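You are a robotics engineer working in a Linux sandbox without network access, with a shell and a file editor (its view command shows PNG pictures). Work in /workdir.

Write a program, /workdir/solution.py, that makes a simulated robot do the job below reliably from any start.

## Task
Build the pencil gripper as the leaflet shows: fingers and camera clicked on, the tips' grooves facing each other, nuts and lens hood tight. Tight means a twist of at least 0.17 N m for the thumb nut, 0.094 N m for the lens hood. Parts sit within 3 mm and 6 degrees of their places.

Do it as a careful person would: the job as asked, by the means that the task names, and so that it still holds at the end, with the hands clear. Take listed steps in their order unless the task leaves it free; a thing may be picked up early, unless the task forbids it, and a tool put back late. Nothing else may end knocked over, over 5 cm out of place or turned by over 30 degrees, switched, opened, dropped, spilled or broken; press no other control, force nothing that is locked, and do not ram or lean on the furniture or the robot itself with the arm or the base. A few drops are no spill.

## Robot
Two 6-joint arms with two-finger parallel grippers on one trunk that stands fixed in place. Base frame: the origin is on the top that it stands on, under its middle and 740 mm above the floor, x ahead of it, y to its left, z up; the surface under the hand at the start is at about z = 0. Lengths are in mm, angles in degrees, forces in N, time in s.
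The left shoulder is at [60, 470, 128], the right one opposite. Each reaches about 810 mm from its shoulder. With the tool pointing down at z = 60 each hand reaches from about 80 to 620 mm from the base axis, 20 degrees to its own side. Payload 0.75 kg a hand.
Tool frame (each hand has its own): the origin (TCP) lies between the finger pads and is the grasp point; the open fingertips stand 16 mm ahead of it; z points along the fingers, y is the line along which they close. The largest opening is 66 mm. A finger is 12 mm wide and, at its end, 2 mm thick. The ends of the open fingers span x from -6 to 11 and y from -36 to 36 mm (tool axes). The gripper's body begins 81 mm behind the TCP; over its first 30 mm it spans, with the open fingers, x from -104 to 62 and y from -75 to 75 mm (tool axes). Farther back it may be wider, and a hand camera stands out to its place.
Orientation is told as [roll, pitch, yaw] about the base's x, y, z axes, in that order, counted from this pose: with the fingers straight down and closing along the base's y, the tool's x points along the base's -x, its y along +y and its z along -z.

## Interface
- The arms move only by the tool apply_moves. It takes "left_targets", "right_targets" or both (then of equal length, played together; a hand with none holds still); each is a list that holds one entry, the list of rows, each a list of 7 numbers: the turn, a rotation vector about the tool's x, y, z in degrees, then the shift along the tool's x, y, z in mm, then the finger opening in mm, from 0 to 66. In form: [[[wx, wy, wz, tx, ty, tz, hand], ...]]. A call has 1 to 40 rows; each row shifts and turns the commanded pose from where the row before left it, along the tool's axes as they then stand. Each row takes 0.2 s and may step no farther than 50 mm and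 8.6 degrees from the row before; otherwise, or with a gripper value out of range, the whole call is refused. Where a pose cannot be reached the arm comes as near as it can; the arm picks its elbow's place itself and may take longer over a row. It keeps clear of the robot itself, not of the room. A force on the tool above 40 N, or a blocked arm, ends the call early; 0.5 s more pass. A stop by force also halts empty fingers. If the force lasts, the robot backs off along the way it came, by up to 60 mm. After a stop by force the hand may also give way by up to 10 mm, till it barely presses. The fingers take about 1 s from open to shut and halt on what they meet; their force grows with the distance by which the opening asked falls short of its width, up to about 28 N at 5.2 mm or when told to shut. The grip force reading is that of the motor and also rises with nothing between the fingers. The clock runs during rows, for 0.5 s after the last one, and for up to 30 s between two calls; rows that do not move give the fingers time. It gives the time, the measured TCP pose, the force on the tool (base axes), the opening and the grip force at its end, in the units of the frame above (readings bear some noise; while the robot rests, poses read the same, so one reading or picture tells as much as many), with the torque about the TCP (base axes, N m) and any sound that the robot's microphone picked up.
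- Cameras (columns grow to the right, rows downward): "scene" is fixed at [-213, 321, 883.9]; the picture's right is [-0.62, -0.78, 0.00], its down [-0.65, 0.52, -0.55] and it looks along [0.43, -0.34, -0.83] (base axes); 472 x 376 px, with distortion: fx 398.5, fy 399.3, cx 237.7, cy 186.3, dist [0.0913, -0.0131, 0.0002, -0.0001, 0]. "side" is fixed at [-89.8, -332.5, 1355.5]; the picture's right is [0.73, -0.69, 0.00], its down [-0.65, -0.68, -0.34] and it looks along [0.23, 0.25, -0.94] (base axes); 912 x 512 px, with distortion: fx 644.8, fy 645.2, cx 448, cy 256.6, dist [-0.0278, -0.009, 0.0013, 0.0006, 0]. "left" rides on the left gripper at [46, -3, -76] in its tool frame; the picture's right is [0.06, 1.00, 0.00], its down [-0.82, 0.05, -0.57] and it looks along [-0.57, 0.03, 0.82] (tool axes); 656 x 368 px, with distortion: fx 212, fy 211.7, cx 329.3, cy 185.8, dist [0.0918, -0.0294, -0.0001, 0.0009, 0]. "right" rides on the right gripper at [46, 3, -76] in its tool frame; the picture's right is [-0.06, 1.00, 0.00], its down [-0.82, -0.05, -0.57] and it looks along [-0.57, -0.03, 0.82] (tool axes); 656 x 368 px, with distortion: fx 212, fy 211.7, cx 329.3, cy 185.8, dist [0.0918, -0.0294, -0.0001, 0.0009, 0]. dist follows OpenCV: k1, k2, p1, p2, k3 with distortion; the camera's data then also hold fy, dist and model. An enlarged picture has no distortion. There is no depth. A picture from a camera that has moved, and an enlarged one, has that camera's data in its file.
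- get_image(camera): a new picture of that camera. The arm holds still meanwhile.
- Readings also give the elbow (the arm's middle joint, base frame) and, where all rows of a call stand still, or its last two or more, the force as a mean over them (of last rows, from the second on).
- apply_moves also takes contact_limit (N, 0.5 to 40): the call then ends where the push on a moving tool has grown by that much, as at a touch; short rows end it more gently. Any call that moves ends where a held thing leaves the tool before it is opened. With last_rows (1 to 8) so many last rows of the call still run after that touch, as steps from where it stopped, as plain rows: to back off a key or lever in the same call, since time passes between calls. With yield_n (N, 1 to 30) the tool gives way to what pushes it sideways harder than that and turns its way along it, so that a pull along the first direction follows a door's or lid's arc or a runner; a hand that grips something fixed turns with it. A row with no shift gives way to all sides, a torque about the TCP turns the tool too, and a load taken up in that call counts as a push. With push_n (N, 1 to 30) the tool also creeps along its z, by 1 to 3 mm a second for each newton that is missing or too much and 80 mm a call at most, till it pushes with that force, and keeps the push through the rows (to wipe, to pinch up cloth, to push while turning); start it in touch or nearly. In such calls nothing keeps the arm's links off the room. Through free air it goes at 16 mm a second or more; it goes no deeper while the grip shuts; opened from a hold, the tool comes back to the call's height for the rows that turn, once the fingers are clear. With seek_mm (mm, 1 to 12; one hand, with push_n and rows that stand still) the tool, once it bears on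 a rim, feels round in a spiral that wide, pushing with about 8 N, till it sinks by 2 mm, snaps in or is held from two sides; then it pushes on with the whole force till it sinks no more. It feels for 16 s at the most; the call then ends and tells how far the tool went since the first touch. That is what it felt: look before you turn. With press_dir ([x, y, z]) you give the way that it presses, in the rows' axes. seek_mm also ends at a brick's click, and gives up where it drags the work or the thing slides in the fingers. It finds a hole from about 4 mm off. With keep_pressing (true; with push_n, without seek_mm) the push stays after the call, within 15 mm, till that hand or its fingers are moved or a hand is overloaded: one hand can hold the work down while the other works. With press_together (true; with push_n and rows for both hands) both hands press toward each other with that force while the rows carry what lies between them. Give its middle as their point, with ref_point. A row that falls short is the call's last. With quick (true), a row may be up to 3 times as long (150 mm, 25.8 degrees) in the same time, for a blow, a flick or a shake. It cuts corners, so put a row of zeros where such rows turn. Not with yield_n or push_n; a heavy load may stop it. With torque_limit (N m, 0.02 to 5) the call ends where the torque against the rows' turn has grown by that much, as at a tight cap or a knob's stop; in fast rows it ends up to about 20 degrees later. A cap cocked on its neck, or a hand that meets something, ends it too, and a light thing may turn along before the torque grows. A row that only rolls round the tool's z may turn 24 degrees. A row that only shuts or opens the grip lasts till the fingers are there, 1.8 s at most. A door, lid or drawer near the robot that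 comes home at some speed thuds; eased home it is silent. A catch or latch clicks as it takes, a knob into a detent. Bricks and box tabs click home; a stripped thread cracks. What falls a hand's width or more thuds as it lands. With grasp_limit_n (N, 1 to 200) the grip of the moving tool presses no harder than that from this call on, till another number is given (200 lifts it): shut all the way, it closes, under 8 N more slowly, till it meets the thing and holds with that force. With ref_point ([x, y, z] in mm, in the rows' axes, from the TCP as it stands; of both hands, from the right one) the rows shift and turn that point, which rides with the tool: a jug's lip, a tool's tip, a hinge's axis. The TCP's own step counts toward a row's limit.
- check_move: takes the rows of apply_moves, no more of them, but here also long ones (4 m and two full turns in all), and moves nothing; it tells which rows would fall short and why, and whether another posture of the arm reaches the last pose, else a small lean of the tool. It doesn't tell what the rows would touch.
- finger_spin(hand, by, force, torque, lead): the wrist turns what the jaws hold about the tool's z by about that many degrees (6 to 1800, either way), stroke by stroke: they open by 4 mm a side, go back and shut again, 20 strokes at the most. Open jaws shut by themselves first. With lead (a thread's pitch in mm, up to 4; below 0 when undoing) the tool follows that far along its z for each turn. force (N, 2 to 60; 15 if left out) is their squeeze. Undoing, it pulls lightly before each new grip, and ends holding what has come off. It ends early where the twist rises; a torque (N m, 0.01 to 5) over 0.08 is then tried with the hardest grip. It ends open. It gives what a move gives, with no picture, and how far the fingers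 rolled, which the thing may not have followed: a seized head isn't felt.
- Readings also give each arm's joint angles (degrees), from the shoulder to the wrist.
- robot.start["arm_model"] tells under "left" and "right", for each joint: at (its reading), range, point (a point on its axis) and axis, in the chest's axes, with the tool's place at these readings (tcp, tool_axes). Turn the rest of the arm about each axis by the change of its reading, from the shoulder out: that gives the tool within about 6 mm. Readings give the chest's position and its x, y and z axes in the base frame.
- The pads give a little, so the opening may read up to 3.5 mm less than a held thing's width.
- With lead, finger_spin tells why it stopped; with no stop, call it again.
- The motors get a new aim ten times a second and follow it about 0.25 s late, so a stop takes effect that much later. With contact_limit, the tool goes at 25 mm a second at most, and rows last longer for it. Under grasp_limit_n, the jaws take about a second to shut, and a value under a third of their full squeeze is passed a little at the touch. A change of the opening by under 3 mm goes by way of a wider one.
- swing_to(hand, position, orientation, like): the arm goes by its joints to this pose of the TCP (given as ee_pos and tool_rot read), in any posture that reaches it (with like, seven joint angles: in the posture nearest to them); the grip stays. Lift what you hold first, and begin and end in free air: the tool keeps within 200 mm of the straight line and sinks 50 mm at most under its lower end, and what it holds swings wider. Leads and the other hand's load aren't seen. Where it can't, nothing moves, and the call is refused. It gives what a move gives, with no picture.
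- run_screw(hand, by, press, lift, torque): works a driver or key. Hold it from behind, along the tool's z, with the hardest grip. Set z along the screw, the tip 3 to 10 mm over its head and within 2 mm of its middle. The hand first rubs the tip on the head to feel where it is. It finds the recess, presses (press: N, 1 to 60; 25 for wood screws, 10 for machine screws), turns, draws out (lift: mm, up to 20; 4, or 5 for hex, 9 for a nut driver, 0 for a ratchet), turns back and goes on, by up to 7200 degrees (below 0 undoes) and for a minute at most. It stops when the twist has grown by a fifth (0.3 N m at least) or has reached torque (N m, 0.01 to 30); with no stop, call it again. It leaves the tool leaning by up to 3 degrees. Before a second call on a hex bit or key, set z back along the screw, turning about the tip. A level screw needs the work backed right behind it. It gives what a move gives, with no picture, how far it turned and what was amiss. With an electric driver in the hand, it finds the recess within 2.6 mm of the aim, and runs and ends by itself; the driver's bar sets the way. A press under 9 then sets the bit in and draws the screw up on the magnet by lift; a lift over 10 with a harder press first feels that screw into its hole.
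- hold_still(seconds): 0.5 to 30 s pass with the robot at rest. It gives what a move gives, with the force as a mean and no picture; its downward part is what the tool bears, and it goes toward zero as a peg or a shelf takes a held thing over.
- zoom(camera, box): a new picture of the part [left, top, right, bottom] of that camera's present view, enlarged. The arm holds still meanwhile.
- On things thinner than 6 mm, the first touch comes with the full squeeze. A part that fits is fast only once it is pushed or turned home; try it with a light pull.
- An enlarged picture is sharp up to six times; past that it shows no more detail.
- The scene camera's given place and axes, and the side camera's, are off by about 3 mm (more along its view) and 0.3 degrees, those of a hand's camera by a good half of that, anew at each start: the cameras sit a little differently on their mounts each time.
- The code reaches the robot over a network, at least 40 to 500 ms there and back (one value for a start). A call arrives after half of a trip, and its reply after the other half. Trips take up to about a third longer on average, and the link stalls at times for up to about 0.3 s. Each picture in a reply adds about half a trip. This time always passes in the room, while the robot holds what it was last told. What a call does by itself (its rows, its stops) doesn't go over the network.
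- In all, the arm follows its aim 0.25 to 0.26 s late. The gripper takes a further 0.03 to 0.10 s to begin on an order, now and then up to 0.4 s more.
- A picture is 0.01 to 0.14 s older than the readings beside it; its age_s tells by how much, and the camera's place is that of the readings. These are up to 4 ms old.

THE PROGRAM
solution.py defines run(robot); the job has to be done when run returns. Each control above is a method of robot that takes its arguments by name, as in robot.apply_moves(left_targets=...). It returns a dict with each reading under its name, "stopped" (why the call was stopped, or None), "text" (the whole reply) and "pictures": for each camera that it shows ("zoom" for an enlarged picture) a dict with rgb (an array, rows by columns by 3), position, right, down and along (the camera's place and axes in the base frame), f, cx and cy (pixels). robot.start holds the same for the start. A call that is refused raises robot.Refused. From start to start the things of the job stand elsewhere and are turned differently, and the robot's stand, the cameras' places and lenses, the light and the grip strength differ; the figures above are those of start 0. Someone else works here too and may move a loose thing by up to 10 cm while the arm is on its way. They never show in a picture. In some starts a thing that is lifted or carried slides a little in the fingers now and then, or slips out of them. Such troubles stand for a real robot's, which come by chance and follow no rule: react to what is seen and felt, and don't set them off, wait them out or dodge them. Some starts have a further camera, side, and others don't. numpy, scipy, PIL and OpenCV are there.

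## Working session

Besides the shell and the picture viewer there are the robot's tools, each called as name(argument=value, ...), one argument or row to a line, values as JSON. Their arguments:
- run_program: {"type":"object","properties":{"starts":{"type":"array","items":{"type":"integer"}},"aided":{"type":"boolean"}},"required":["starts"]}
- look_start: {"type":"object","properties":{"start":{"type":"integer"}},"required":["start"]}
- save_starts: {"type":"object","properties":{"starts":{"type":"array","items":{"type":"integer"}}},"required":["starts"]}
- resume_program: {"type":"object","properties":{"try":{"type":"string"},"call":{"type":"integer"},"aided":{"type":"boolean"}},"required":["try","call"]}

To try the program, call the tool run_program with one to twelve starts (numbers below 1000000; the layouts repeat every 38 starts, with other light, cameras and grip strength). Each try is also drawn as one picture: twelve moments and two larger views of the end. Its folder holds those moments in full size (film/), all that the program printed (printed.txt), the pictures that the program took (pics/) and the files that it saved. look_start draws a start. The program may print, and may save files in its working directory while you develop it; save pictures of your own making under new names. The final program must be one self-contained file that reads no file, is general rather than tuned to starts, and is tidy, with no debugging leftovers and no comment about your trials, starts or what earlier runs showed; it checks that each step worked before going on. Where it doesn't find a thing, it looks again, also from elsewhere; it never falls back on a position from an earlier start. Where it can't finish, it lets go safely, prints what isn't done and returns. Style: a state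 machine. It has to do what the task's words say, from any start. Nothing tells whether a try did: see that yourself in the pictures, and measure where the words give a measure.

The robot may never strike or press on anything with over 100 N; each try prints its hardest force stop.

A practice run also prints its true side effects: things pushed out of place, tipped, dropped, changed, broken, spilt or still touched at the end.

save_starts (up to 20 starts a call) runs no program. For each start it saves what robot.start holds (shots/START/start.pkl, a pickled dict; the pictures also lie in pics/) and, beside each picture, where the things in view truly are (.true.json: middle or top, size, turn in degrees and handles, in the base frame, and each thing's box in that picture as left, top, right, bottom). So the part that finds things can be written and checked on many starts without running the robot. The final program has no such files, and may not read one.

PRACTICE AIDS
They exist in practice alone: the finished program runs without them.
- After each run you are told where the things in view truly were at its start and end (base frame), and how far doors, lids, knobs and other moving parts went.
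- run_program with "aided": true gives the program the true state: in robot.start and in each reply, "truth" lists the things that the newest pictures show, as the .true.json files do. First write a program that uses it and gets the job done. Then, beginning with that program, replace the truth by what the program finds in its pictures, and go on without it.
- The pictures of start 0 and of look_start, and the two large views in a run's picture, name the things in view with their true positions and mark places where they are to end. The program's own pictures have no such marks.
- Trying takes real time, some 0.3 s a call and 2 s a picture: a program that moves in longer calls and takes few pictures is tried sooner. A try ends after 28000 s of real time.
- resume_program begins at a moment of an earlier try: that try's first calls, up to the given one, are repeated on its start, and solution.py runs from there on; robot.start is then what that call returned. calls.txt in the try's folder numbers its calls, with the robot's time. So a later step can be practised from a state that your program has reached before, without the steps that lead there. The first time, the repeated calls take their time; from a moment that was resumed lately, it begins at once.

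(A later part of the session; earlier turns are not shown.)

```bash
cd /workdir/dev; sed -n 420,960p ../solution.py
```

```text
    def add(self, frame):
        self.frames.append(frame)
        self.cov = np.pad(self.cov, (0, 6))
        return slice(len(self.cov) - 6, len(self.cov))

    def slopes(self, viewer, frame):
        return adjoint(inv(frame.pose())) @ (frame.motion() - viewer.motion())

    def doubt(self, viewer, frame):
        H = self.slopes(viewer, frame)
        return H @ self.cov @ H.T

    def learn(self, viewer, frame, seen, info, pull, floor):
        """Takes in that the frame was seen at this pose from the viewer. floor is the least doubt of such a sight."""
        H, total = self.slopes(viewer, frame), np.zeros(len(self.cov))
        for _ in range(3):
            H = self.slopes(viewer, frame)
            miss = twist_between(inv(viewer.pose()) @ frame.pose(), seen) + H @ total
            gain = self.cov @ H.T @ np.linalg.inv(np.eye(6) + info @ (H @ self.cov @ H.T + floor))
            step = gain @ (info @ miss + pull) - total
            for each in self.frames:
                each.correct(step[each.slot])
            total += step
        self.cov = self.cov - gain @ info @ H @ self.cov
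        self.cov = (self.cov + self.cov.T) / 2


class Frame:
    """A pose in the axes of a parent frame."""

    def __init__(self, estimate, parent, local, doubt):
        self.estimate, self.slot = estimate, estimate.add(self)
        self.put(parent, local, doubt)

    def put(self, parent, local, doubt):
        self.parent, self.local = parent, local
        self.estimate.cov[self.slot] = self.estimate.cov[:, self.slot] = 0
        self.loosen(doubt)

    def loosen(self, doubt):
        self.estimate.cov[self.slot, self.slot] += doubt

    def pose(self):
        return self.local if self.parent is None else self.parent.pose() @ self.local

    def own_motion(self):
        return adjoint(self.pose())

    def motion(self):
        """The twist in the base axes that each error of the estimate gives this frame."""
        G = np.zeros((6, len(self.estimate.cov))) if self.parent is None else self.parent.motion()
        G[:, self.slot] += self.own_motion()
        return G

    def correct(self, twist):
        self.local = twisted(self.local, twist)


# ---------------------------------------------------------------- arms

ELBOW, FOREARM, HAND = np.array([59.55, 0, 300]), 300.0, 199.85
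UPPER, CRANK = norm(ELBOW), np.arctan2(ELBOW[0], ELBOW[2])
JOINT_RANGE = np.array([[-170, -100, 12, -170, 14, -171], [170, 68, 172, 170, 123, 171]])
JOINT_LAG = np.array([[-0.15, -2.2, -0.7, -0.3, -0.35, -0.25], [0.15, -0.2, 0.15, 0.3, 0.3, 0.25]])
LAG_RANGE = np.array([0.15, 0.9, 0.6, 0.25, 0.3, 0.25])
JOINT_SCATTER = np.array([0.08, 0.17, 0.25, 0.15, 0.15, 0.15])
WIDEST = 66.0


def linkage(sign, joints):
    """The tool's pose from the shoulder, and the twist of each joint."""
    q = np.asarray(joints) * DEG
    waist = rot((0, 0, sign * q[0]))
    elbow, forearm = waist @ rot((0, q[1], 0)) @ ELBOW, waist @ rot((0, q[1] + q[2], 0))
    wrist, rolled = elbow + FOREARM * forearm[:, 2], forearm @ rot((0, 0, sign * q[3]))
    tool = rolled @ rot((0, q[4], 0)) @ rot((0, 0, sign * q[5]))
    axes = np.array([(0, 0, sign), waist[:, 1], waist[:, 1], sign * forearm[:, 2], rolled[:, 1], sign * tool[:, 2]])
    points = np.array([np.zeros(3), np.zeros(3), elbow, wrist, wrist, wrist])
    return pose(wrist + HAND * tool[:, 2], tool), np.c_[np.cross(points, axes), axes].T


def solve_joints(sign, T):
    """The joints that bring the tool from the shoulder to a pose, or to each of many; NaN beyond the arm's length."""
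    wrist = T[..., :3, 3] - HAND * T[..., :3, 2]
    span, bearing = norm(wrist), np.arctan2(wrist[..., 1], wrist[..., 0])
    span = np.where((span > 20) & (span < UPPER + FOREARM), span, np.nan)
    lift = np.arctan2(norm(wrist[..., :2]), wrist[..., 2]) - np.arccos((UPPER ** 2 + span ** 2 - FOREARM ** 2) / (2 * UPPER * span))
    bend = np.arccos((span ** 2 - UPPER ** 2 - FOREARM ** 2) / (2 * UPPER * FOREARM))
    (cb, cp), (sb, sp) = np.cos([bearing, lift + bend]), np.sin([bearing, lift + bend])
    forearm = np.array([(cb * cp, sb * cp, -sp), (-sb, cb, 0 * cb), (cb * sp, sb * sp, cp)])
    M = np.einsum('ij...,...jk->ik...', forearm, T[..., :3, :3])
    return np.stack([sign * bearing, lift - CRANK, bend + CRANK, sign * np.arctan2(M[1, 2], M[0, 2]),
                     np.arccos(np.clip(M[2, 2], -1, 1)), sign * np.arctan2(M[2, 1], -M[2, 0])], -1) / DEG


class Links(Frame):
    """The tool from the shoulder. Its errors are the offsets of the joints' readings."""

    def __init__(self, estimate, parent, sign):
        self.sign, self.read, self.offsets = sign, np.zeros(6), np.zeros(6)
        super().__init__(estimate, parent, np.eye(4), np.diag(np.array([1.2, 1.0, 1.0, 2.0, 2.0, 4.0]) * DEG) ** 2)

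    def own_motion(self):
        return adjoint(self.parent.pose()) @ self.twists

    def correct(self, twist):
        self.offsets = self.offsets + twist / DEG
        self.local, self.twists = linkage(self.sign, self.read + self.offsets)


class Arm:
    """Moves one arm to true poses, making up for the errors of its readings and the friction of its joints."""

    def __init__(self, link, estimate, side):
        self.link, self.estimate, self.side = link, estimate, side
        self.sign = 1 if side == 'right' else -1
        self.shoulder = at(60, -470 * self.sign, 128.2)
        self.stand = Frame(estimate, None, self.shoulder, spread(2.5, 0.35))
        self.links = Links(estimate, self.stand, self.sign)
        self.tool = Frame(estimate, self.links, np.eye(4), spread(0.25, 0.07))
        self.lag, self.opening = JOINT_LAG.copy(), WIDEST
        self.update(link.robot.start)
        self.command = self.resting()
        mount = inv(self.read_pose(self.joints)) @ Picture(link.robot.start['pictures'][side]).read
        self.mount, self.camera = mount, Frame(estimate, self.tool, mount, spread([1.3, 1.3, 2.5], 0.15))
        self.last_look = self.tool.pose()

    def read_pose(self, joints):
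        return self.shoulder @ linkage(self.sign, joints)[0]

    def update(self, reply):
        """Takes the readings; the pose read sharpens the rounded joint angles."""
        q = np.delete(reply[self.side + '_joint angles'], 2)
        turn = Rotation.from_euler('xyz', reply[self.side + '_tool_rot'], degrees=True).as_matrix()
        T, twists = linkage(self.sign, q)
        scale = 1 / np.r_[[0.1] * 3, [0.05 * DEG] * 3]
        J = scale[:, None] * (adjoint(inv(T)) @ twists) * DEG
        miss = scale * twist_between(self.shoulder @ T, pose(reply[self.side + '_ee_pos'], turn) @ DOWN)
        self.joints = self.links.read = q + np.linalg.solve(J.T @ J + np.eye(6) / 0.035 ** 2, J.T @ miss)
        self.links.correct(np.zeros(6))
        self.width = reply[self.side + '_gripper_width']
        self.force = np.array(reply.get(self.side + '_mean force', reply[self.side + '_contact_force']))
        self.twist = reply[self.side + '_wrist_torque'][2]

    def age(self):
        """What a look taught about the play of the arm holds only near the pose of that look."""
        moved = twist_between(self.last_look, self.tool.pose())
        kept = np.exp(-norm(moved[:3]) / 150 - norm(moved[3:]) / (60 * DEG))
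        slot, cov = self.tool.slot, self.estimate.cov
        self.tool.local = twisted(np.eye(4), kept * twist_between(np.eye(4), self.tool.local))
        cov[slot] *= kept
        cov[:, slot] *= kept
        self.tool.loosen((1 - kept ** 2) * spread(0.25, 0.07))
        self.links.loosen(np.eye(6) * (0.01 * DEG) ** 2)
        self.last_look = self.tool.pose()

    def pose(self):
        return self.tool.pose()

    def solve(self, T):
        return wrap(solve_joints(self.sign, inv(self.stand.local) @ T @ inv(self.tool.local)) - self.links.offsets)

    def joints_for(self, T):
        q = self.solve(T)
        return q if (q > JOINT_RANGE[0]).all() and (q < JOINT_RANGE[1]).all() else None

    def pose_at(self, joints):
        return self.stand.local @ linkage(self.sign, joints + self.links.offsets)[0] @ self.tool.local

    def play(self, commands, opening=None, rest=1, **limits):
        """Commands these joint angles row by row."""
        self.opening = self.opening if opening is None else float(np.clip(opening, 0, WIDEST))
        rows = []
        for q in commands:
            goal = self.read_pose(q)
            whole = twist_between(self.command, goal)
            for left in range(int(max(norm(whole[:3]) / 48, norm(whole[3:]) / (8.3 * DEG))) + 1, 0, -1):
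                step = twist_between(self.command, goal) / left
                self.command = twisted(self.command, step)
                rows.append([*map(float, step[3:] / DEG), *map(float, step[:3]), self.opening])
        return self.send(rows, rest, **limits)

    def roll(self, to, pace, **limits):
        """Turns the last joint to this angle, by so many degrees a row; the others keep their command."""
        angle = float(to - self.joints[5]) * self.sign
        count = int(abs(angle) / pace) + 1
        self.command = self.command @ at(yaw=angle)
        return self.send([[0.0, 0.0, angle / count, 0.0, 0.0, 0.0, self.opening]] * count, 1, **limits)

    def send(self, rows, rest, **limits):
        """Tells whether the arm got through the rows. A stop, or a row that falls short, changes the commanded pose."""
        rows, short = rows + [[0.0] * 6 + [self.opening]] * rest, False
        for first in range(0, len(rows), 40):
            reply = self.link.call('apply_moves', **{self.side + '_targets': [rows[first:first + 40]]}, **limits)
            short |= 'out of reach' in reply['text']
            if reply['stopped']:
                break
        done = not reply['stopped'] and not (short and norm((self.command - self.resting())[:3, 3]) > 20)
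        if reply['stopped'] or short:
            self.resync()
        if 'left the tool' in reply['text']:
            raise Trouble('a part has left the hand')
        return done

    def resting(self):
        """The command under which the joints stay as they are."""
        return self.read_pose(self.joints + self.lag.mean(0))

    def follow(self, path, opening=None, rest=1, free=True, **limits):
        """Leads the joints along the path, each commanded ahead by its lag in the way that it turns.
        In free air it learns the lag of the joints that turn to the end."""
        before, lead, commands = self.joints, self.lag.mean(0), []
        closing = path[-1] - ([before] + path)[max(0, len(path) - 3)]
        for q in path:
            turning = abs(q - before) > 0.04
            lead = np.where(turning, np.where(q > before, self.lag[1], self.lag[0]), lead)
            before = np.where(turning, q, before)
            commands.append(q + lead)
        done = self.play(commands, opening, rest, **limits)
        if done and free and rest:
            self.learn_lag(path[-1], closing * (abs(closing) > 0.3))
        return done

    def learn_lag(self, goal, ways):
        self.lag[(ways > 0).astype(int), range(6)] += 0.35 * np.clip(goal - self.joints, -0.6, 0.6) * (ways != 0)
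        self.lag = np.clip(self.lag, JOINT_LAG - LAG_RANGE, JOINT_LAG + LAG_RANGE)

    def paced(self, leg, pace):
        """Rows along a leg of joint angles, eased at both ends."""
        leg = np.array(leg)
        shifts = norm(np.diff([self.pose_at(q)[:3, 3] for q in leg], axis=0))
        along = np.r_[0, np.cumsum(np.maximum(shifts / pace, abs(np.diff(leg, axis=0)).max(1) / 6) + 1e-9)]
        t = np.linspace(0, 1, int(1.3 * along[-1]) + 2)[1:]
        t = (t - 0.6 * np.sin(2 * np.pi * t) / (2 * np.pi)) * along[-1]
        return list(np.array([np.interp(t, along, column) for column in leg.T]).T)

    def glide(self, legs, pace, **how):
        return self.follow([q for leg in legs for q in self.paced(leg, pace)], **how)

    def move(self, goal, pace, **how):
        """A short, straight move."""
        here = self.pose()
        whole = twist_between(here, goal)
        leg = [self.joints_for(twisted(here, t * whole)) for t in np.linspace(0, 1, int(norm(whole[:3]) / 8) + 2)[1:]]
        if any(q is None for q in leg):
            raise Trouble('a pose is out of reach')
        return self.glide([[self.joints] + leg], pace, **how)

    def nudge(self, steps, free=True):
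        """Turns some joints by these small steps while the others rest; on the work, the shoulder rests as heavily as it can."""
        goal, idle = self.joints + steps, self.lag.mean(0)
        idle[1] = idle[1] if free else self.lag[1, 1]
        lead = np.where(steps == 0, idle, np.where(steps > 0, self.lag[1], self.lag[0]))
        done = self.play([goal + lead], rest=2)
        if done and free:
            self.learn_lag(goal, steps)
        return done

    def dip(self, depth):
        """Lowers the tool by the shoulder alone, which keeps it best in line."""
        return self.nudge(np.eye(6)[1] * depth / -self.slopes(self.pose()[:3, 3])[2, 1], free=False)

    def bear(self, heavily):
        """Commands the shoulder alone to rest, or to bear on the work so that the tool never pulls at it."""
        q = solve_joints(self.sign, inv(self.shoulder) @ self.command)
        q[1] = self.joints[1] + (self.lag[1, 1] + 0.2 if heavily else self.lag[:, 1].mean())
        self.play([q], rest=0)

    def miss(self, goal, point):
        """How far the tool is from the goal at a point of the goal, in the base axes."""
        now = self.pose()
        held = carry(inv(goal), point)
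        return np.r_[point - carry(now, held), Rotation.from_matrix(goal[:3, :3] @ now[:3, :3].T).as_rotvec() / DEG]

    def slopes(self, point):
        """How the point and the tool move for a degree of each joint."""
        J = adjoint(pose(-point)) @ self.links.own_motion()
        return np.r_[J[:3] * DEG, J[3:]]

    def offset(self, goal, point, tolerance, above):
        """How far, in tolerances, the tool is from where a dip of above mm would bring it to the goal,
        and how a degree of each joint changes that."""
        miss, J = self.miss(goal, point), self.slopes(carry(self.pose() @ inv(goal), point))
        after_dip = np.eye(6) - np.outer(J[:, 1] / J[2, 1] * (1, 1, 0, 1, 1, 1), np.eye(6)[2])
        return (after_dip @ miss + (0, 0, above, 0, 0, 0)) / tolerance, after_dip @ J / tolerance[:, None]

    def settle(self, goal, point, tolerance, above=0.0, tries=10, free=True):
        """Nudges as few joints as will do till the tool is within the tolerance (x, y, z, and degrees about them).
        One that was to stay above its goal and has sunk past it is not drawn back."""
        miss = self.miss(goal, point)
        if norm(miss[:3]) > 25 or norm(miss[3:]) > 15:
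            raise Trouble('the hand is far from its goal')
        for attempt in range(tries):
            miss, J = self.offset(goal, point, np.array(tolerance), above)
            if max(norm(miss[:2]), abs(miss[2:]).max()) < 1 + 0.6 * attempt / tries or above and self.miss(goal, point)[2] > 1.5:
                return attempt
            options = []
            for choice in range(1, 64):
                used = (choice >> np.arange(6)) % 2
                A = J * used
                steps = np.linalg.solve(A.T @ A + 0.05 * np.eye(6), A.T @ miss) * used
                left = miss - A @ steps
                options.append((norm(left[:2]) ** 2 + 0.6 * (left[2:] ** 4).sum() + 0.15 * ((A * JOINT_SCATTER) ** 2).sum(), steps))
            if not self.nudge(min(options, key=lambda option: option[0])[1], free):
                raise Trouble('a move was stopped')
        return tries

    def grip(self, opening, **limits):
        """Opens or shuts the fingers while the joints rest."""
        self.play([self.joints + self.lag.mean(0)], rest=0)
        return self.play([], opening, rest=3, **limits)

    def reaches(self, T, opening):
        """Whether the robot itself lets the tool go from here to T."""
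        step = twist_between(self.command, self.read_pose(self.joints_for(T)))
        reply = self.link.call('check_move', **{self.side + '_targets': [[[*map(float, step[3:] / DEG), *map(float, step[:3]), float(opening)]]]})
        return self.side + ' hand would fall short' not in reply

    def resync(self):
        """Rows only add to the commanded pose; a swing on the spot sets it anew."""
        self.command = self.resting()
        angles = Rotation.from_matrix((self.command @ DOWN)[:3, :3]).as_euler('xyz', degrees=True)
        with contextlib.suppress(self.link.robot.Refused):
            self.link.call('swing_to', hand=self.side, position=self.command[:3, 3].tolist(), orientation=angles.tolist(),
                           like=np.insert(self.joints, 2, 0).tolist())


class Trouble(Exception):
    """A step that went wrong."""


class Link:
    """Passes calls to the robot and its readings to the arms, and counts the catches that are heard to take or let go."""

    def __init__(self, robot):
        self.robot, self.arms, self.clicks = robot, [], 0

    def call(self, name, **arguments):
        reply = getattr(self.robot, name)(**arguments)
        for arm in self.arms:
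            if arm.side + '_joint angles' in reply:
                arm.update(reply)
        sounds = reply['text'].partition('heard:')[2].partition('\n')[0]
        self.clicks += sounds.count('snap') + sounds.count('click') - sounds.count('pop')
        return reply


# ---------------------------------------------------------------- the kit
# The axes of the base: x along its studs, y toward the camera post, z up. A part's origin is under its middle.

PLATE = rect(110, 56, corner=8)


def block(w, d, low, high, tint, x=0.0, y=0.0, **more):
    return solid(prism(rect(w, d, x, y), low, high), tint, **more)


def tube(outer, inner, low, high, tint, **more):
    return solid(prism(disc(outer), low, high), tint, [prism(disc(inner), low, high)], **more)


def plate(low, high, tint, openings, bore=6.7, rounding=0.45, **more):
    holes = [disc(bore, x, 0, 16) for x in (-46, 46)] + openings
    return solid(prism(PLATE, low, high), tint, [prism(hole, low, high) for hole in holes], rounding=rounding, **more)


def base_shape():
    return (block(150, 116, 0, 7.5, 'black', y=8, rounding=0.5, weight=0.25)
            + solid(prism(disc(40, sides=12), 7.5, 22), 'metal', weight=0)
            + solid(prism(PLATE, 21.7, 28), 'metal', rounding=0.45)
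            + block(25.9, 33, 21.7, 27.8, 'metal', y=44.5, rounding=0.45)
            + solid(tenon(10.05, 10.05, 0, 48.1, 27.8, 43.9, 1.5, 2.35), 'metal')
            + solid(prism(rect(36.7, 36.7), 28, 32.8), 'black', [prism(rect(31.3, 31.3), 28, 32.8)], rounding=0.3)
            + block(9.05, 42.8, 28, 35.7, 'white', x=28, pockets=[prism(rect(3.2, 37, 28), 29, 35.7)])
            + sum(solid(pin(5.75, x, 28, 93.1, 0.85, 1.6), 'metal') for x in (-46.05, 46.05))
            + sum(solid(prism(disc(9, x, y, 12), 7.5, 9), 'metal', foot=0) for x in (-64.1, 64.1) for y in (-40.05, 40.05)))


def board_shape():
    return block(2.5, 36, 0, 26, 'green') + sum(
        block(1.5, 10, 9, 22, 'black', x=2 * k, y=-7 * k) + block(1.8, 9.9, 12.8, 16.9, 'metal', x=2.15 * k, y=8 * k)
        for k in (-1, 1))


def motor_shape():
    return (block(29.8, 29.8, 0, 6.2, 'metal', rounding=1.2, top=0) + block(29.8, 29.8, 6.2, 23.8, 'black', rounding=1.2)
            + block(29.8, 29.8, 23.8, 30.3, 'metal', rounding=1.2, foot=0) + solid(pin(5.8, 0, 30.3, 56, 1.4, 2.3), 'metal'))


def guide_shape():
    return (plate(0, 5, 'blue', [disc(8, sides=16)], top=0)
            + plate(5, 16, 'blue', [rect(76.3, 48.4)], foot=0)
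            + sum(block(21, 18.75, 5, 14.9, 'blue', x=x, rounding=0.45) for x in (-27.7, 27.7)))


def pinion_shape():
    tooth = [(9.2, -1.1), (11.85, -1.1), (13.75, -0.48), (13.75, 0.48), (11.85, 1.1), (9.2, 1.1)]
    teeth = np.concatenate([tooth @ rot((0, 0, angle * DEG))[:2, :2].T for angle in range(15, 360, 30)])
    return solid(prism(teeth, 0, 10), 'brass', [prism(disc(7), 0, 10)])


def jaw_shape():
    tooth = [(-2.02, -2.22), (-0.54, -6.6), (0.54, -6.6), (2.02, -2.22)]
    teeth = [(x + 2 * np.pi * k, y) for k in range(-4, 5) for x, y in tooth]
    return (solid(prism(np.array([(-32, 6.5), (-32, -2.22), *teeth, (32, -2.22), (32, 6.5)]), 0, 9.9), 'grey')
            + solid(tenon(12, 9, -16, 2.1, 9.9, 34, 1.45, 2.35), 'grey'))


def finger_shape():
    return (block(18.75, 15.7, 0, 16.7, 'white', y=10, rounding=0.65) + block(12, 19.1, 0, 16.7, 'white', y=-7.3, rounding=0.65)
            + solid(tenon(8, 12, 0, -8.95, 16.7, 52, 1.45, 2.25), 'white'))


def tip_shape():
    head = np.array([(-7.35, 15.7), (7.35, 15.7), (7.35, 19.15), (4.2, 23), (7.35, 26.9), (7.35, 30), (-2.1, 30), (-7.35, 23.9)])
    return (block(14.4, 18.1, 0, 15.7, 'red', rounding=0.6, top=0)
            + solid([np.insert(head, 1, y, axis=1) for y in (9.2, -9.2)], 'red', rounding=0.3))


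class Kind:
    """A sort of thing. It looks the same again after a turn of period degrees (0: it is round), and, if it flips, upside down.
    A grip is a point between the pads, the axis along which they close, and the width there; rough grips only serve to lay it
    elsewhere. It comes upright, on its rest if it has one; tipped over, one of its downs points at the table.
    tight is the twist in N m that a threaded part needs."""

    def __init__(self, name, shape, period, grips=(), rough=(), downs=(), flips=False, rest=None, tight=0.0):
        self.name, self.shape, self.period, self.grips, self.rough = name, shape, period, grips, rough
        self.rest, self.tight, self.threaded = rest, tight, tight > 0
        self.tints = [shape.tints[0]] + (rest.tints if rest else [])
        self.low, self.high = shape.corners().min(0), shape.corners().max(0)
        self.centre, self.radius = (self.low + self.high) / 2, norm(self.high - self.low) / 2
        self.turns = [at(yaw=angle) for angle in range(0, 360, period or 15)]
        self.likes = self.turns + [pose(2 * self.centre) @ DOWN @ turn for turn in self.turns if flips]
        tips = [aligning(down, (0, 0, -1)) for down in downs]
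        self.lays = [at(z=-rest.low[2] if rest else 0)] + [at(z=-carry(T, shape.corners())[:, 2].min()) @ T for T in tips]

    def shape_at(self, lay):
        return self.shape + self.rest.shape if self.rest and lay is self.lays[0] else self.shape


HOLDER = Kind('board holder', block(40.1, 56, -5, 7.65, 'wood', rounding=0.45), 180)
STAND = Kind('cover stand', block(70.1, 40.3, -12, 0, 'wood'), 180)
PEDESTAL = Kind('pedestal', solid(prism(disc(222, sides=8) @ rot((0, 0, np.pi / 8))[:2, :2], 0, 12), 'black')
                + solid(prism(disc(150, sides=12), 12, 170), 'black'), 360)
POLE = Kind('pole', solid(prism(disc(116, sides=12), 0, 45), 'grey') + block(76, 76, 45, 85, 'black')
            + sum(block(56, 56, z, z + 100, 'black') for z in range(85, 585, 100)), 360)
BASE = Kind('base', base_shape(), 360)
BOARD = Kind('driver board', board_shape(), 180, [(0, 0, 17, 'y', 36), (3.6, 0, 17, 'y', 36)], [(0, 0, 13, 'z', 26)],
             [(1, 0, 0)], rest=HOLDER)
MOTOR = Kind('motor', motor_shape(), 90, [(0, 0, 19, 'y', 29.8)], [(0, 0, 28, 'z', 56)], [(1, 0, 0)])
RING = Kind('light ring', plate(0, 8, 'mint', [rect(76, 48.1)], 6.4), 180, [(0, 0, 7.4, 'y', 56)],
            [(x, 0, 7.4, 'y', 56) for x in (-35, 35)] + [(0, y, 7.4, 'y', 4) for y in (-26, 26)], flips=True)
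SHELL = Kind('motor shell', plate(0, 24, 'black', [rect(76.1, 48.1)], 6.9), 180, [(0, 0, 15, 'y', 56)],
             [(x, 0, 18, 'y', 56) for x in (-35, 35)] + [(0, y, 12, 'z', 24) for y in (-24, 24)], [(1, 0, 0), (0, 1, 0)], True)
GUIDE = Kind('jaw guide', guide_shape(), 180, [(0, 0, 9, 'y', 56)],
             [(x, 0, 8, 'y', 56) for x in (-35, 35)] + [(0, y, 8, 'z', 16) for y in (-24, 24)], [(1, 0, 0), (0, 1, 0), (0, 0, 1)])
PINION = Kind('pinion', pinion_shape(), 30, [(0, 0, 8, 'y', 26.8)], [], [(1, 0, 0)], True)
JAW = Kind('toothed jaw', jaw_shape(), 360, [(-16, 2.1, 21, 'y', 9), (-16, 2.1, 21, 'x', 12), (-16, -0.2, 21, 'x', 12)],
           [(10, 1, 4.95, 'z', 9.9), (10, 0, 7, 'y', 13.1)], [(0, 1, 0), (0, -1, 0.1)])
COVER = Kind('slotted cover', plate(0, 6, 'metal', [rect(57.8, 10.6, 0, y) for y in (-19.1, 19.1)] + [disc(16.75)], 6.8, 0.3),
             180, [(0, 0, 3.5, 'y', 56), (0, 0, 7.2, 'y', 56)], [(x, 0, 7.2, 'y', 56) for x in (-35, 35)], [(0, 0, -1)], True, STAND)
BEARING = Kind('ball bearing', tube(15.5, 7.15, 0, 9.5, 'metal', rounding=0.5) + tube(13.7, 9.65, 9.5, 9.55, 'seal', foot=0)
               + tube(13.7, 9.65, -0.05, 0, 'seal', top=0), 0, [(0, 0, 10, 'y', 15.5)], [(0, 0, 4.75, 'z', 9.6)], [(1, 0, 0)], True)
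NUT = Kind('thumb nut', solid(prism(disc(13.7), 0, 12.15), 'brass') + tube(23.7, 6.6, 12.15, 24, 'brass'), 0,
           [(0, 0, 16, 'y', 23.7)], [(0, 0, 12, 'z', 24)], [(1, 0, 0), (0.93, 0, -0.38), (0, 0, 1)], tight=0.17)
FINGER = Kind('gripper finger', finger_shape(), 360,
              [(0, 10, 11, 'x', 18.75), (0, -8.95, 29, 'x', 8), (0, -8.95, 29, 'y', 12), (0, 0.5, 10, 'y', 34.7)],
              [(0, 10, 8.35, 'z', 16.7)], [(0.98, -0.17, 0.07), (-0.98, -0.17, 0.07), (0, 1, 0), (0, -1, 0), (0, 0.85, 0.53)])
TIP = Kind('grooved tip', tip_shape(), 360, [(0, 0, 15, 'y', 18.3), (0, 0, 12, 'x', 14.6), (0, 0, 24, 'x', 14.7)],
           [(2, 0, 15, 'z', 30)], [(1, 0, 0), (-1, 0, 0), (0, 1, 0), (0, -1, 0)])
POST = Kind('camera post', block(18.75, 18.75, 0, 40, 'orange', rounding=1.05) + solid(tenon(8.95, 8.95, 0, 0, 40, 49, 1.45, 2.2), 'orange'),
            90, [(0, 0, 31, 'y', 18.75), (-3.5, 0, 34, 'y', 18.75)], [(0, 0, 24.5, 'z', 49)], [(1, 0, 0)])
CAMERA = Kind('camera', solid(prism(rect(28.05, 28.05, corner=4.25), 0, 23.9), 'grey', rounding=0.25)
              + solid(pin(11.45, 0, 23.9, 30.7, 0.9, 1.2), 'black'), 90, [(0, 0, 16, 'y', 28)], [(0, 0, 15.35, 'z', 30.7)],
              [(1, 0, 0), (0.6, 0, 0.8), (0, 0, 1)])
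HOOD = Kind('lens hood', tube(21.8, 12.45, 0, 13.9, 'black'), 0, [(0, 0, 8.5, 'y', 21.8)], [(0, 0, 6.95, 'z', 13.9)],
            [(1, 0, 0)], True, tight=0.094)
PLATES, SLIDING = (RING, SHELL, GUIDE, COVER), (JAW, FINGER, TIP)


class Step:
    """A part's seat on the base. It first meets what takes it entry mm above that, and comes to bear bears mm above it.
    What takes it is the part of step on, or the base. lead is the point of the part that has to be placed best,
    to within play mm. The finger ends may meet the assembly over the last sink mm.
    free is the doubt that a part's way to slide or turn adds, slack how far it may seem to be off its seat."""

    def __init__(self, kind, seat, entry, on=None, lead=(0, 0, 0), play=0.5, bears=0.0, sink=0.0, clicks=False):
        self.kind, self.seat, self.entry, self.on, self.lead = kind, seat, entry, on, np.array(lead, float)
        self.play, self.bears, self.sink, self.clicks = play, bears, sink, clicks
        self.hover, self.fastens = entry + 10 + 0.3 * kind.radius, clicks or kind.threaded
        slides, turns = kind in SLIDING, kind.period < 90
        self.free = spread((2.5 * slides, 0, 0), (0, 0, 6 * (kind is PINION)))
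        self.slack = np.r_[7 if slides else 2.2, 2.2, 2.5, np.array([5.5, 5.5, 180 if turns else 5]) * DEG]


STEPS = [Step(BOARD, at(28, 0, 28), 7.7, play=0.3),
         Step(MOTOR, at(0, 0, 28), 4.8, play=0.4),
         Step(RING, at(0, 0, 28), 65.1, play=0.4),
         Step(SHELL, at(0, 0, 36), 57.1),
         Step(GUIDE, at(0, 0, 60), 33.1),
         Step(PINION, at(0, 0, 65), 19, on=1),
         Step(JAW, at(0, 16.9, 65), 11, on=4, play=0.35),
         Step(JAW, at(0, -16.9, 65, 180), 11, on=4, play=0.35),
         Step(COVER, at(0, 0, 76), 23, bears=2.5, sink=2.5),
         Step(BEARING, at(0, 0, 75), 9, on=1, play=0.35, bears=3.5, sink=3.5),
         Step(NUT, at(-46, 0, 82), 11.1, bears=6),
         Step(NUT, at(46, 0, 82), 11.1, bears=6),
         Step(FINGER, at(-16, 9, 87), 12, on=6, lead=(0, 10, 0), bears=1, clicks=True),
         Step(FINGER, at(16, -9, 87, 180), 12, on=7, lead=(0, 10, 0), bears=1, clicks=True),
         Step(TIP, at(-16, 0, 123), 16, on=12),
         Step(TIP, at(16, 0, 123, 180), 16, on=13),
         Step(POST, at(0, 48.1, 28), 15.9),
         Step(CAMERA, at(0, 48.1, 68.6), 8.4, on=16, bears=1, clicks=True),
         Step(HOOD, at(0, 48.1, 92.5), 6.8, on=17, bears=3)]
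KINDS = [BASE, *dict.fromkeys(step.kind for step in STEPS)]


# ---------------------------------------------------------------- the gripper

def finger_rings(levels):
    return [ring(rect(front - back, outer - inner, (front + back) / 2, (inner + outer) / 2), z)
            for z, back, front, inner, outer in levels]


FINGER_END = solid(finger_rings([(-30, -17.4, 17.55, 4.35, 22.35), (16, -1.37, 8.63, -0.1, 1.55)]), 'black', foot=0)
FINGER_ROOT = solid(finger_rings([(-70, -22, 27, 4, 32), (-52, -26, 31, 4, 34), (-44, -23, 28.5, 4, 34),
                                  (-38, -20, 24, 4, 32), (-30, -17, 15, 4, 24)]), 'black', weight=0)
PADS = pose((3, 0, 12))


def both_fingers(shape, width):
    one = shape.placed(at(y=width / 2))
    return one + one.placed(np.diag([1.0, -1, 1, 1]))


# ---------------------------------------------------------------- looking

LENS, SIGHT, STRIP = np.array([46.6, 0, -75.9]), unit(np.array([-0.155, 0, 1])), (1320, 351)
PROVED, FOUND, CLEAR, SURE, LEAST_EDGE = 0.35, 0.45, 0.58, 0.7, 80
```

```bash
cd /workdir/dev; cat p_job.py | sed -n 1,380p
```

```text
from p_plan import *

# ---------------------------------------------------------------- the job

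PATIENCE, DOUBTS = 12, 3
ROWS, COLUMNS = (300, 420, 180, 540, 60), (-400, -230, -60, 60, 230, 400)
PITCH_RADIUS, PRESSES, TRUE_ENOUGH = 12.0, (5, 8, 11, 14, 17), 1.4
SEATED = spread([0.7, 0.7, 1.5], [1.0, 1.0, 1.5])
ASTRAY = [(SAME, spread([3, 3, 6], [5, 5, 10])), (SAME, spread([5, 5, 15], [12, 12, 10]))]


class Job:
    """The state machine. Each state is a method that returns the next one."""

    def __init__(self, robot):
        self.cell = Cell(robot)
        self.base, self.mounted, self.errand = None, {}, None
        self.begin_step()

    def run(self):
        state = self.survey
        while state is not None:
            try:
                state = state()
            except (Trouble, self.cell.link.robot.Refused) as trouble:
                state = self.recover(trouble)

    # ---- what is known

    def begin_step(self):
        self.troubles, self.failures, self.shunned, self.refuted = 0, 0, [], []
        self.lost, self.last_seen, self.clicks = None, np.array([ROWS[0], 0.0]), self.cell.link.clicks
        self.fastened = self.on_thread = self.suspect = False

    def remaining(self):
        return [step for step in STEPS if step not in self.mounted]

    @property
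    def step(self):
        return self.remaining()[0]

    def needed(self, kind):
        return 1 if kind is BASE else sum(step.kind is kind for step in self.remaining())

    def loose(self, kind):
        return [thing for thing in self.cell.lying() if thing.kind is kind]

    def lacking(self, kind):
        return len(self.loose(kind)) < self.needed(kind)

    def wanted(self):
        """The kind that has to be found before the job goes on, if any."""
        return next((kind for kind in (BASE, self.lost, self.step.kind) if kind and self.lacking(kind)), None)

    def unsure(self):
        return [kind for kind in KINDS if sum(thing.score > SURE for thing in self.loose(kind)) < self.needed(kind)]

    def forget(self, part):
        self.lost, self.last_seen = part.kind, part.middle()[:2]
        self.refuted.append((part.kind, self.last_seen))
        self.cell.things.remove(part)
        part.held = False

    def was_refuted(self, kind, place):
        return sum(other is kind and norm(old - place[:2]) < 15 for other, old in self.refuted) >= DOUBTS

    def prune(self):
        """Keeps the best sightings of each kind, but no poor one that was refuted or lies on the leaflet.
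        What lies far from the base is likely to belong to other work."""
        def credit(thing):
            distance = min((norm(thing.middle() - base.middle()) for base in self.loose(BASE)), default=0)
            return thing.score - max(0, distance - 460) / 300

        for kind in KINDS:
            things = sorted(self.loose(kind), key=credit, reverse=True)
            kept = [thing for thing in things if credit(thing) > SURE or credit(thing) > FOUND and (thing.propped or not (
                self.cell.ground.walled(thing.middle()) or self.was_refuted(kind, thing.middle())))]
            self.cell.things = [thing for thing in self.cell.things if thing not in things or thing in kept[:self.needed(kind)]]

    def seat(self):
        """Where the part of this step belongs, going by how the parts that take it have come to sit."""
        step = self.step
        seat = step.seat
        if step.on is not None:
            mouth = at(*step.lead[:2], step.entry)
            found = self.mounted[STEPS[step.on]].local @ inv(STEPS[step.on].seat) @ seat @ mouth
            seat = at(*found[:2, 3], seat[2, 3] + step.entry, yaw_of(seat if step.kind is PINION else found)) @ inv(mouth)
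        if step.kind is JAW:
            pinion = next(part for part in self.mounted.values() if part.kind is PINION).local
            seat = seat @ at(x=(inv(seat) @ pinion)[0, 3] - PITCH_RADIUS * wrap(yaw_of(pinion), 30) * DEG)
        return self.base.pose() @ seat

    def place(self):
        """Where the errand's part is to end."""
        return (self.seat() if self.errand.spot is None else self.errand.spot) @ self.errand.put.turn

    def target(self, height):
        """The tool's pose that has the held part this high over its place."""
        return raised(self.place(), height) @ inv(self.errand.part.local)

    def height(self):
        lead = self.step.lead
        return carry(self.errand.part.pose(), lead)[2] - carry(self.place(), lead)[2]

    def plan(self, parts, hold=None):
        """Makes the best errand for one of the parts the present one: to its seat if it is its turn, else out of the way."""
        options = []
        for risk, unknown in enumerate(UNKNOWN_HEIGHTS):
            for part in parts:
                planner = Planner(self.cell, self.shunned, unknown, part, hold)
                errand = planner.to_seat(self.step, self.seat(), 10 * self.suspect) if part.kind is self.step.kind else planner.out_of_the_way()
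                options += [(errand.cost - 20 * part.propped + 5 * risk, errand)] if errand else []
            if any(errand.cost < DEAR for _, errand in options):
                break
        if options:
            self.errand = min(options, key=lambda option: option[0])[1]
        return bool(options)

    def neighbours(self, parts):
        """The loose parts that may be in the fingers' way to these, the nearest first."""
        points = np.concatenate([carry(part.pose(), lattice(part.kind.low, part.kind.high, 8)) for part in parts])
        gaps = {thing: cdist(thing.corners()[:, :2], points[:, :2]).min()
                for thing in self.cell.lying() if thing not in parts and thing is not self.base and not thing.resting}
        return sorted((thing for thing in gaps if gaps[thing] < 45), key=gaps.get)

    # ---- getting about

    def loads(self, arm):
        return [thing for thing in self.cell.things if thing.held and thing.parent is arm.tool]

    def travel(self, arm, T, opening=None, room=0.0):
        """Takes the hand through free air to the pose, or as near as the arm's length allows. What it holds is carried low."""
        goal = joints_near(arm, T)
        if goal is None:
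            raise Trouble('a pose is out of reach')
        points, gap, slope = [hand_points(arm.width), hand_points(arm.width if opening is None else opening)], 18, 0.2
        for load in self.loads(arm):
            points.append(carry(load.local, lattice(load.kind.low, load.kind.high, 8)))
            gap, slope = 14 + 0.12 * load.kind.radius, 0.8
        legs = route(arm, goal, terrain_of(self.cell), np.concatenate(points), gap + room, slope)
        if not (arm.glide(legs, 28, opening=opening, rest=2) if legs else arm.play([], opening, rest=3)):
            raise Trouble('a move was stopped')
        arm.resync()

    def rise(self, arm, height):
        if not arm.glide([[arm.joints] + upright_leg(arm, arm.pose(), height)], 8):
            raise Trouble('the way up was stopped')

    def park(self, *arms):
        for arm in arms:
            home = at(380, -440 * arm.sign, 285) @ DOWN
            if norm(arm.pose()[:3, 3] - home[:3, 3]) > 30:
                self.travel(arm, home)

    def clear_for(self, arm):
        self.park(*(other for other in self.cell.arms if other is not arm))

    def watch(self, arm, spot, distance, **how):
        """Brings the arm's camera over the spot, if it can."""
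        T = viewpoint(arm, np.array(spot), distance, terrain_of(self.cell), **how)
        if T is not None:
            self.clear_for(arm)
            self.travel(arm, T, None if self.loads(arm) else WIDEST)
        return T is not None

    def nearest_arm(self, spot):
        return self.cell.arms[int(spot[1] < 0)]

    # ---- finding the parts

    def survey(self):
        """Both hands pass over their sides of the table."""
        cell, views = self.cell, []
        for arm in cell.arms:
            arm.eye.see_fingers()
            self.travel(arm, raised(arm.pose(), max(0, 285 - arm.pose()[2, 3])))
        for arm in cell.arms:
            for x in ROWS:
                if self.watch(arm, (x, -230 * arm.sign, 0), 380, lowest=275):
                    views.append((arm, arm.joints, arm.eye.panorama()))
                    see_again(arm.eye, views[-1][2])
                    scan(arm.eye, views[-1][2], self.unsure())
        self.prune()
        for arm, joints, picture in views:
            cell.ground.mark(arm.eye, picture, arm.pose_at(joints) @ arm.camera.local @ picture.turn)
        self.prune()
        return self.choose

    def search(self):
        """Looks for what is needed next, however it lies: where it was last seen, on the base, and then all over the table."""
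        kind, (x, y) = self.wanted(), self.last_seen
        spots = [(x, y), *(base.middle()[:2] for base in self.loose(BASE)), (x - 110, y), (x + 110, y)]
        spots += sorted(itertools.product((0, *ROWS, 620), COLUMNS), key=lambda spot: norm((spot - self.last_seen) * (1, 0.4)))
        for x, y in spots:
            arm = self.nearest_arm((x, y))
            if self.watch(arm, (x, -arm.sign * np.clip(abs(y), 60, 400), 0), 380, lowest=275):
                picture = arm.eye.panorama()
                moved = [thing for thing in see_again(arm.eye, picture) if thing is not self.base]
                for thing in moved:
                    thing.score = min(thing.score, CLEAR)
                tipped = [kind, *(thing.kind for thing in moved)]
                scan(arm.eye, picture, [each for each in KINDS if each in tipped or self.lacking(each)], tipped)
                self.prune()
                camera = arm.eye.place(picture)
                self.cell.ground.mark(arm.eye, picture, camera)
                if self.base and kind in self.unsure():
                    self.look_closer(arm, picture, kind)
                    self.cell.ground.mark(arm.eye, picture, camera)
                if not self.lacking(kind):
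                    return self.choose
        self.troubles, self.refuted, self.lost = self.troubles + PATIENCE // 2, [], None
        raise Trouble(f'the {kind.name} was not found')

    def look_closer(self, arm, picture, kind):
        """Studies the doubtful sightings of the part, and the places where it may be lying on other things."""
        doubtful = [thing for thing in self.loose(kind) if thing.score <= SURE and arm.eye.in_view(picture, thing) > 0]
        self.cell.things = [thing for thing in self.cell.things if thing not in doubtful]
        terrain = terrain_of(self.cell, unknown=0)
        guesses = [(thing.score, thing.pose()) for thing in doubtful]
        guesses += [(each.score, each.T) for each in propped_guesses(arm.eye, picture, kind, terrain)]
        for _, T in sorted(guesses, key=lambda guess: -guess[0]):
            middle = carry(T, kind.centre)
            if (kind in self.unsure() and norm(middle - self.base.middle()) < 520 and not self.was_refuted(kind, middle)
                    and self.watch(arm, middle, 210) and not study(arm.eye, kind, T, terrain)):
                self.refuted += [(kind, middle[:2])] * DOUBTS
        self.prune()

    def calibrate(self):
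        """Each hand looks at the base from two sides, which shows how its arm's readings err."""
        base = self.loose(BASE)[0]
        guesses = [(at(yaw=180), on_table(base.pose(), 5, 3))]
        for arm in self.cell.arms[::-1]:
            for yaw, distance in ((0, 240), (90 * arm.sign, 200)):
                if self.watch(arm, carry(base.pose(), (0, 0, 40)), distance, yaw=yaw):
                    picture = arm.eye.aim(base.corners(), 20)
                    if not arm.eye.see(picture, base, fit=arm.eye.refit(picture, base, guesses)):
                        self.forget(base)
                        raise Trouble('the base is not where it seemed to be')
        self.base = base
        return self.choose

    # ---- taking a part

    def choose(self):
        self.errand = None
        if self.troubles > PATIENCE:
            return self.finish
        if not self.remaining():
            return self.true_up
        if self.base is None and not self.lacking(BASE):
            return self.calibrate
        if self.wanted():
            return self.search
        if self.suspect:
            return self.inspect
        parts = self.loose(self.step.kind)
        if self.plan(parts) and self.errand.cost < 1.5 * DEAR or any(self.plan([thing]) for thing in self.neighbours(parts)) or self.errand:
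            return self.approach
        for part in parts:
            self.forget(part)
        self.troubles += 2
        raise Trouble(f'no way was found to take the {self.step.kind.name} to its seat')

    def approach(self):
        """Looks at the part from close by, till the hand is over the place where it is best taken."""
        for _ in range(6):
            arm, part, aim = self.errand.arm, self.errand.part, self.errand.grasp_pose()
            self.clear_for(arm)
            self.shunned.append((arm, aim))
            self.travel(arm, raised(aim, 45), WIDEST)
            self.shunned.pop()
            if not confirm(arm.eye, part):
                self.forget(part)
                raise Trouble(f'the {part.kind.name} is not where it was')
            if not self.plan([part]):
                break
            if self.errand.arm is arm and nearness(aim, self.errand.grasp_pose()) > 0.4:
                if arm.reaches(self.errand.grasp_pose(), self.errand.take.opening):
                    return self.grasp
                self.shunned += [(arm, self.errand.grasp_pose())] * 2
                self.plan([part])
        self.shunned.append((arm, aim))
        raise Trouble(f'the hand does not get to the {part.kind.name}')

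    def grasp(self):
        errand = self.errand
        arm, part, tool = errand.arm, errand.part, errand.grasp_pose()
        along_pads = unit(np.cross(tool[:3, 1], np.cross((0, 0, 1), tool[:3, 1])))
        down = upright_leg(arm, pose(-5 * along_pads) @ tool, 45, along_pads)[::-1]
        if not (arm.glide([[arm.joints, down[0]]], 8, opening=errand.take.opening, rest=3) and arm.glide([down], 8)):
            raise Trouble(f'the way down to the {part.kind.name} was stopped')
        arm.settle(tool, carry(tool, (0, 0, 16)), (1.0, 1.0, 1.2, 2, 2, 2), tries=6)
        arm.grip(0)
        if not self.grip_fits():
            self.shunned.append((arm, tool))
            raise Trouble(f'the grip on the {part.kind.name} is not as wide as it should be')
        self.cell.take_up(part, arm, errand.take.turn, errand.hold.tool)
        if part.propped and part.kind is self.step.kind and self.has_entered():
            return self.insert
        self.rise(arm, 22)
        return self.review

    def has_entered(self):
        """Whether the held part is already on its way into its seat, and at the first try; if so the errand ends there."""
        step, errand = self.step, self.errand
        turn = min(step.kind.turns, key=lambda turn: norm(twist_between(self.seat() @ turn, errand.part.pose())[3:]))
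        off = twist_between(self.seat() @ turn, errand.part.pose())
        if step.kind.threaded or self.failures or norm(off[:2]) > 4 or off[2] > step.entry - 3 or norm(off[3:]) > 15 * DEG:
            return False
        errand.spot, errand.put = None, Stance(0, turn, errand.take.opening)
        return True

    def holding(self):
        self.errand.arm.grip(0)
        return self.errand.arm.width > 1.5

    def grip_fits(self):
        """Whether the fingers are as far apart as the hold asks; the pads give a little."""
        return -4.5 < self.errand.arm.width - self.errand.hold.width < 1.5

    def sight(self, margin, swings=()):
        """Looks at the held part, which may have slid down between the pads, or swung by one of these angles."""
        eye, part = self.errand.arm.eye, self.errand.part
        picture, loose = eye.aim(part.corners(), margin), in_hand(part, 4, 10)
        part.loosen(in_hand(part, 0.15, 0.4) + loose * eye.has_sunk(picture, part))
        wild = [(pose(-10 * part.pose()[2, :3]), loose)]
        wild += [(about(inv(part.local) @ PADS, pitched(angle)), in_hand(part, 8, 25)) for angle in swings]
        if not eye.see(picture, part, fit=eye.refit(picture, part, [(SAME, loose)], wild, 1.3)):
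            raise Trouble(f'the {part.kind.name} is not seen in the hand')
        return picture

    def sight_seat(self, margin):
        """Looks at the held part and at what takes it."""
        eye, picture = self.errand.arm.eye, self.sight(margin)
        steps = [step for step in STEPS if step in self.mounted and step.kind in PLATES][-1:]
        steps += [step for index, step in enumerate(STEPS) if index == self.step.on or self.step.kind is JAW and step.kind is PINION]
        for thing in (self.base, *(self.mounted[step] for step in dict.fromkeys(steps))):
            eye.see(picture, thing, 0.5)

    def has_slid(self):
        slid = twist_between(self.errand.hold.tool, inv(self.errand.part.local))
        return norm(slid[:3]) > 3 or norm(slid[3:]) > 4 * DEG

    def review(self):
        self.sight(15, (0, 60, -60, 120, -120, 180))
        return self.rethink if self.has_slid() else self.carry

    def rethink(self):
        """Plans anew with the part as it now sits in the hand."""
        part = self.errand.part
        return self.carry if self.plan([part], Hold(inv(part.local), self.errand.hold.width, 0)) else self.lay_aside

    def carry(self):
        """Brings the part over its place. It hides a tenon under it, so one that can slide is looked at from afar first."""
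        errand, step = self.errand, self.step
        if errand.put is None:
            return self.lay_aside
        if errand.spot is not None:
            self.travel(errand.arm, self.target(20))
            self.sight(15)
            return self.rethink if self.has_slid() else self.set_down
        for other, part in self.mounted.items():
            part.loosen(other.free)
        if step.kind in SLIDING and STEPS[step.on].kind in SLIDING:
            yaw = yaw_of(self.target(0) @ DOWN)
            self.examine(errand.arm, STEPS[step.on], self.mounted[STEPS[step.on]], (yaw, 0, 70 * errand.arm.sign))
        self.travel(errand.arm, self.target(step.hover))
        self.sight_seat(45)
        return self.rethink if self.has_slid() else self.align

    def set_down(self):
        errand = self.errand
        arm, part = errand.arm, errand.part
        if not (arm.move(self.target(3), 6) and arm.move(self.target(-2), 3, rest=3, free=False)):
            raise Trouble('the way down to the table was stopped')
        shift = part.middle() - carry(self.place(), part.kind.centre)
        arm.grip(errand.put.opening)
        part.put_down(None, at(*shift[:2]) @ self.place(), on_table(self.place(), 1.5, 3))
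        self.rise(arm, 45)
        return self.choose
```

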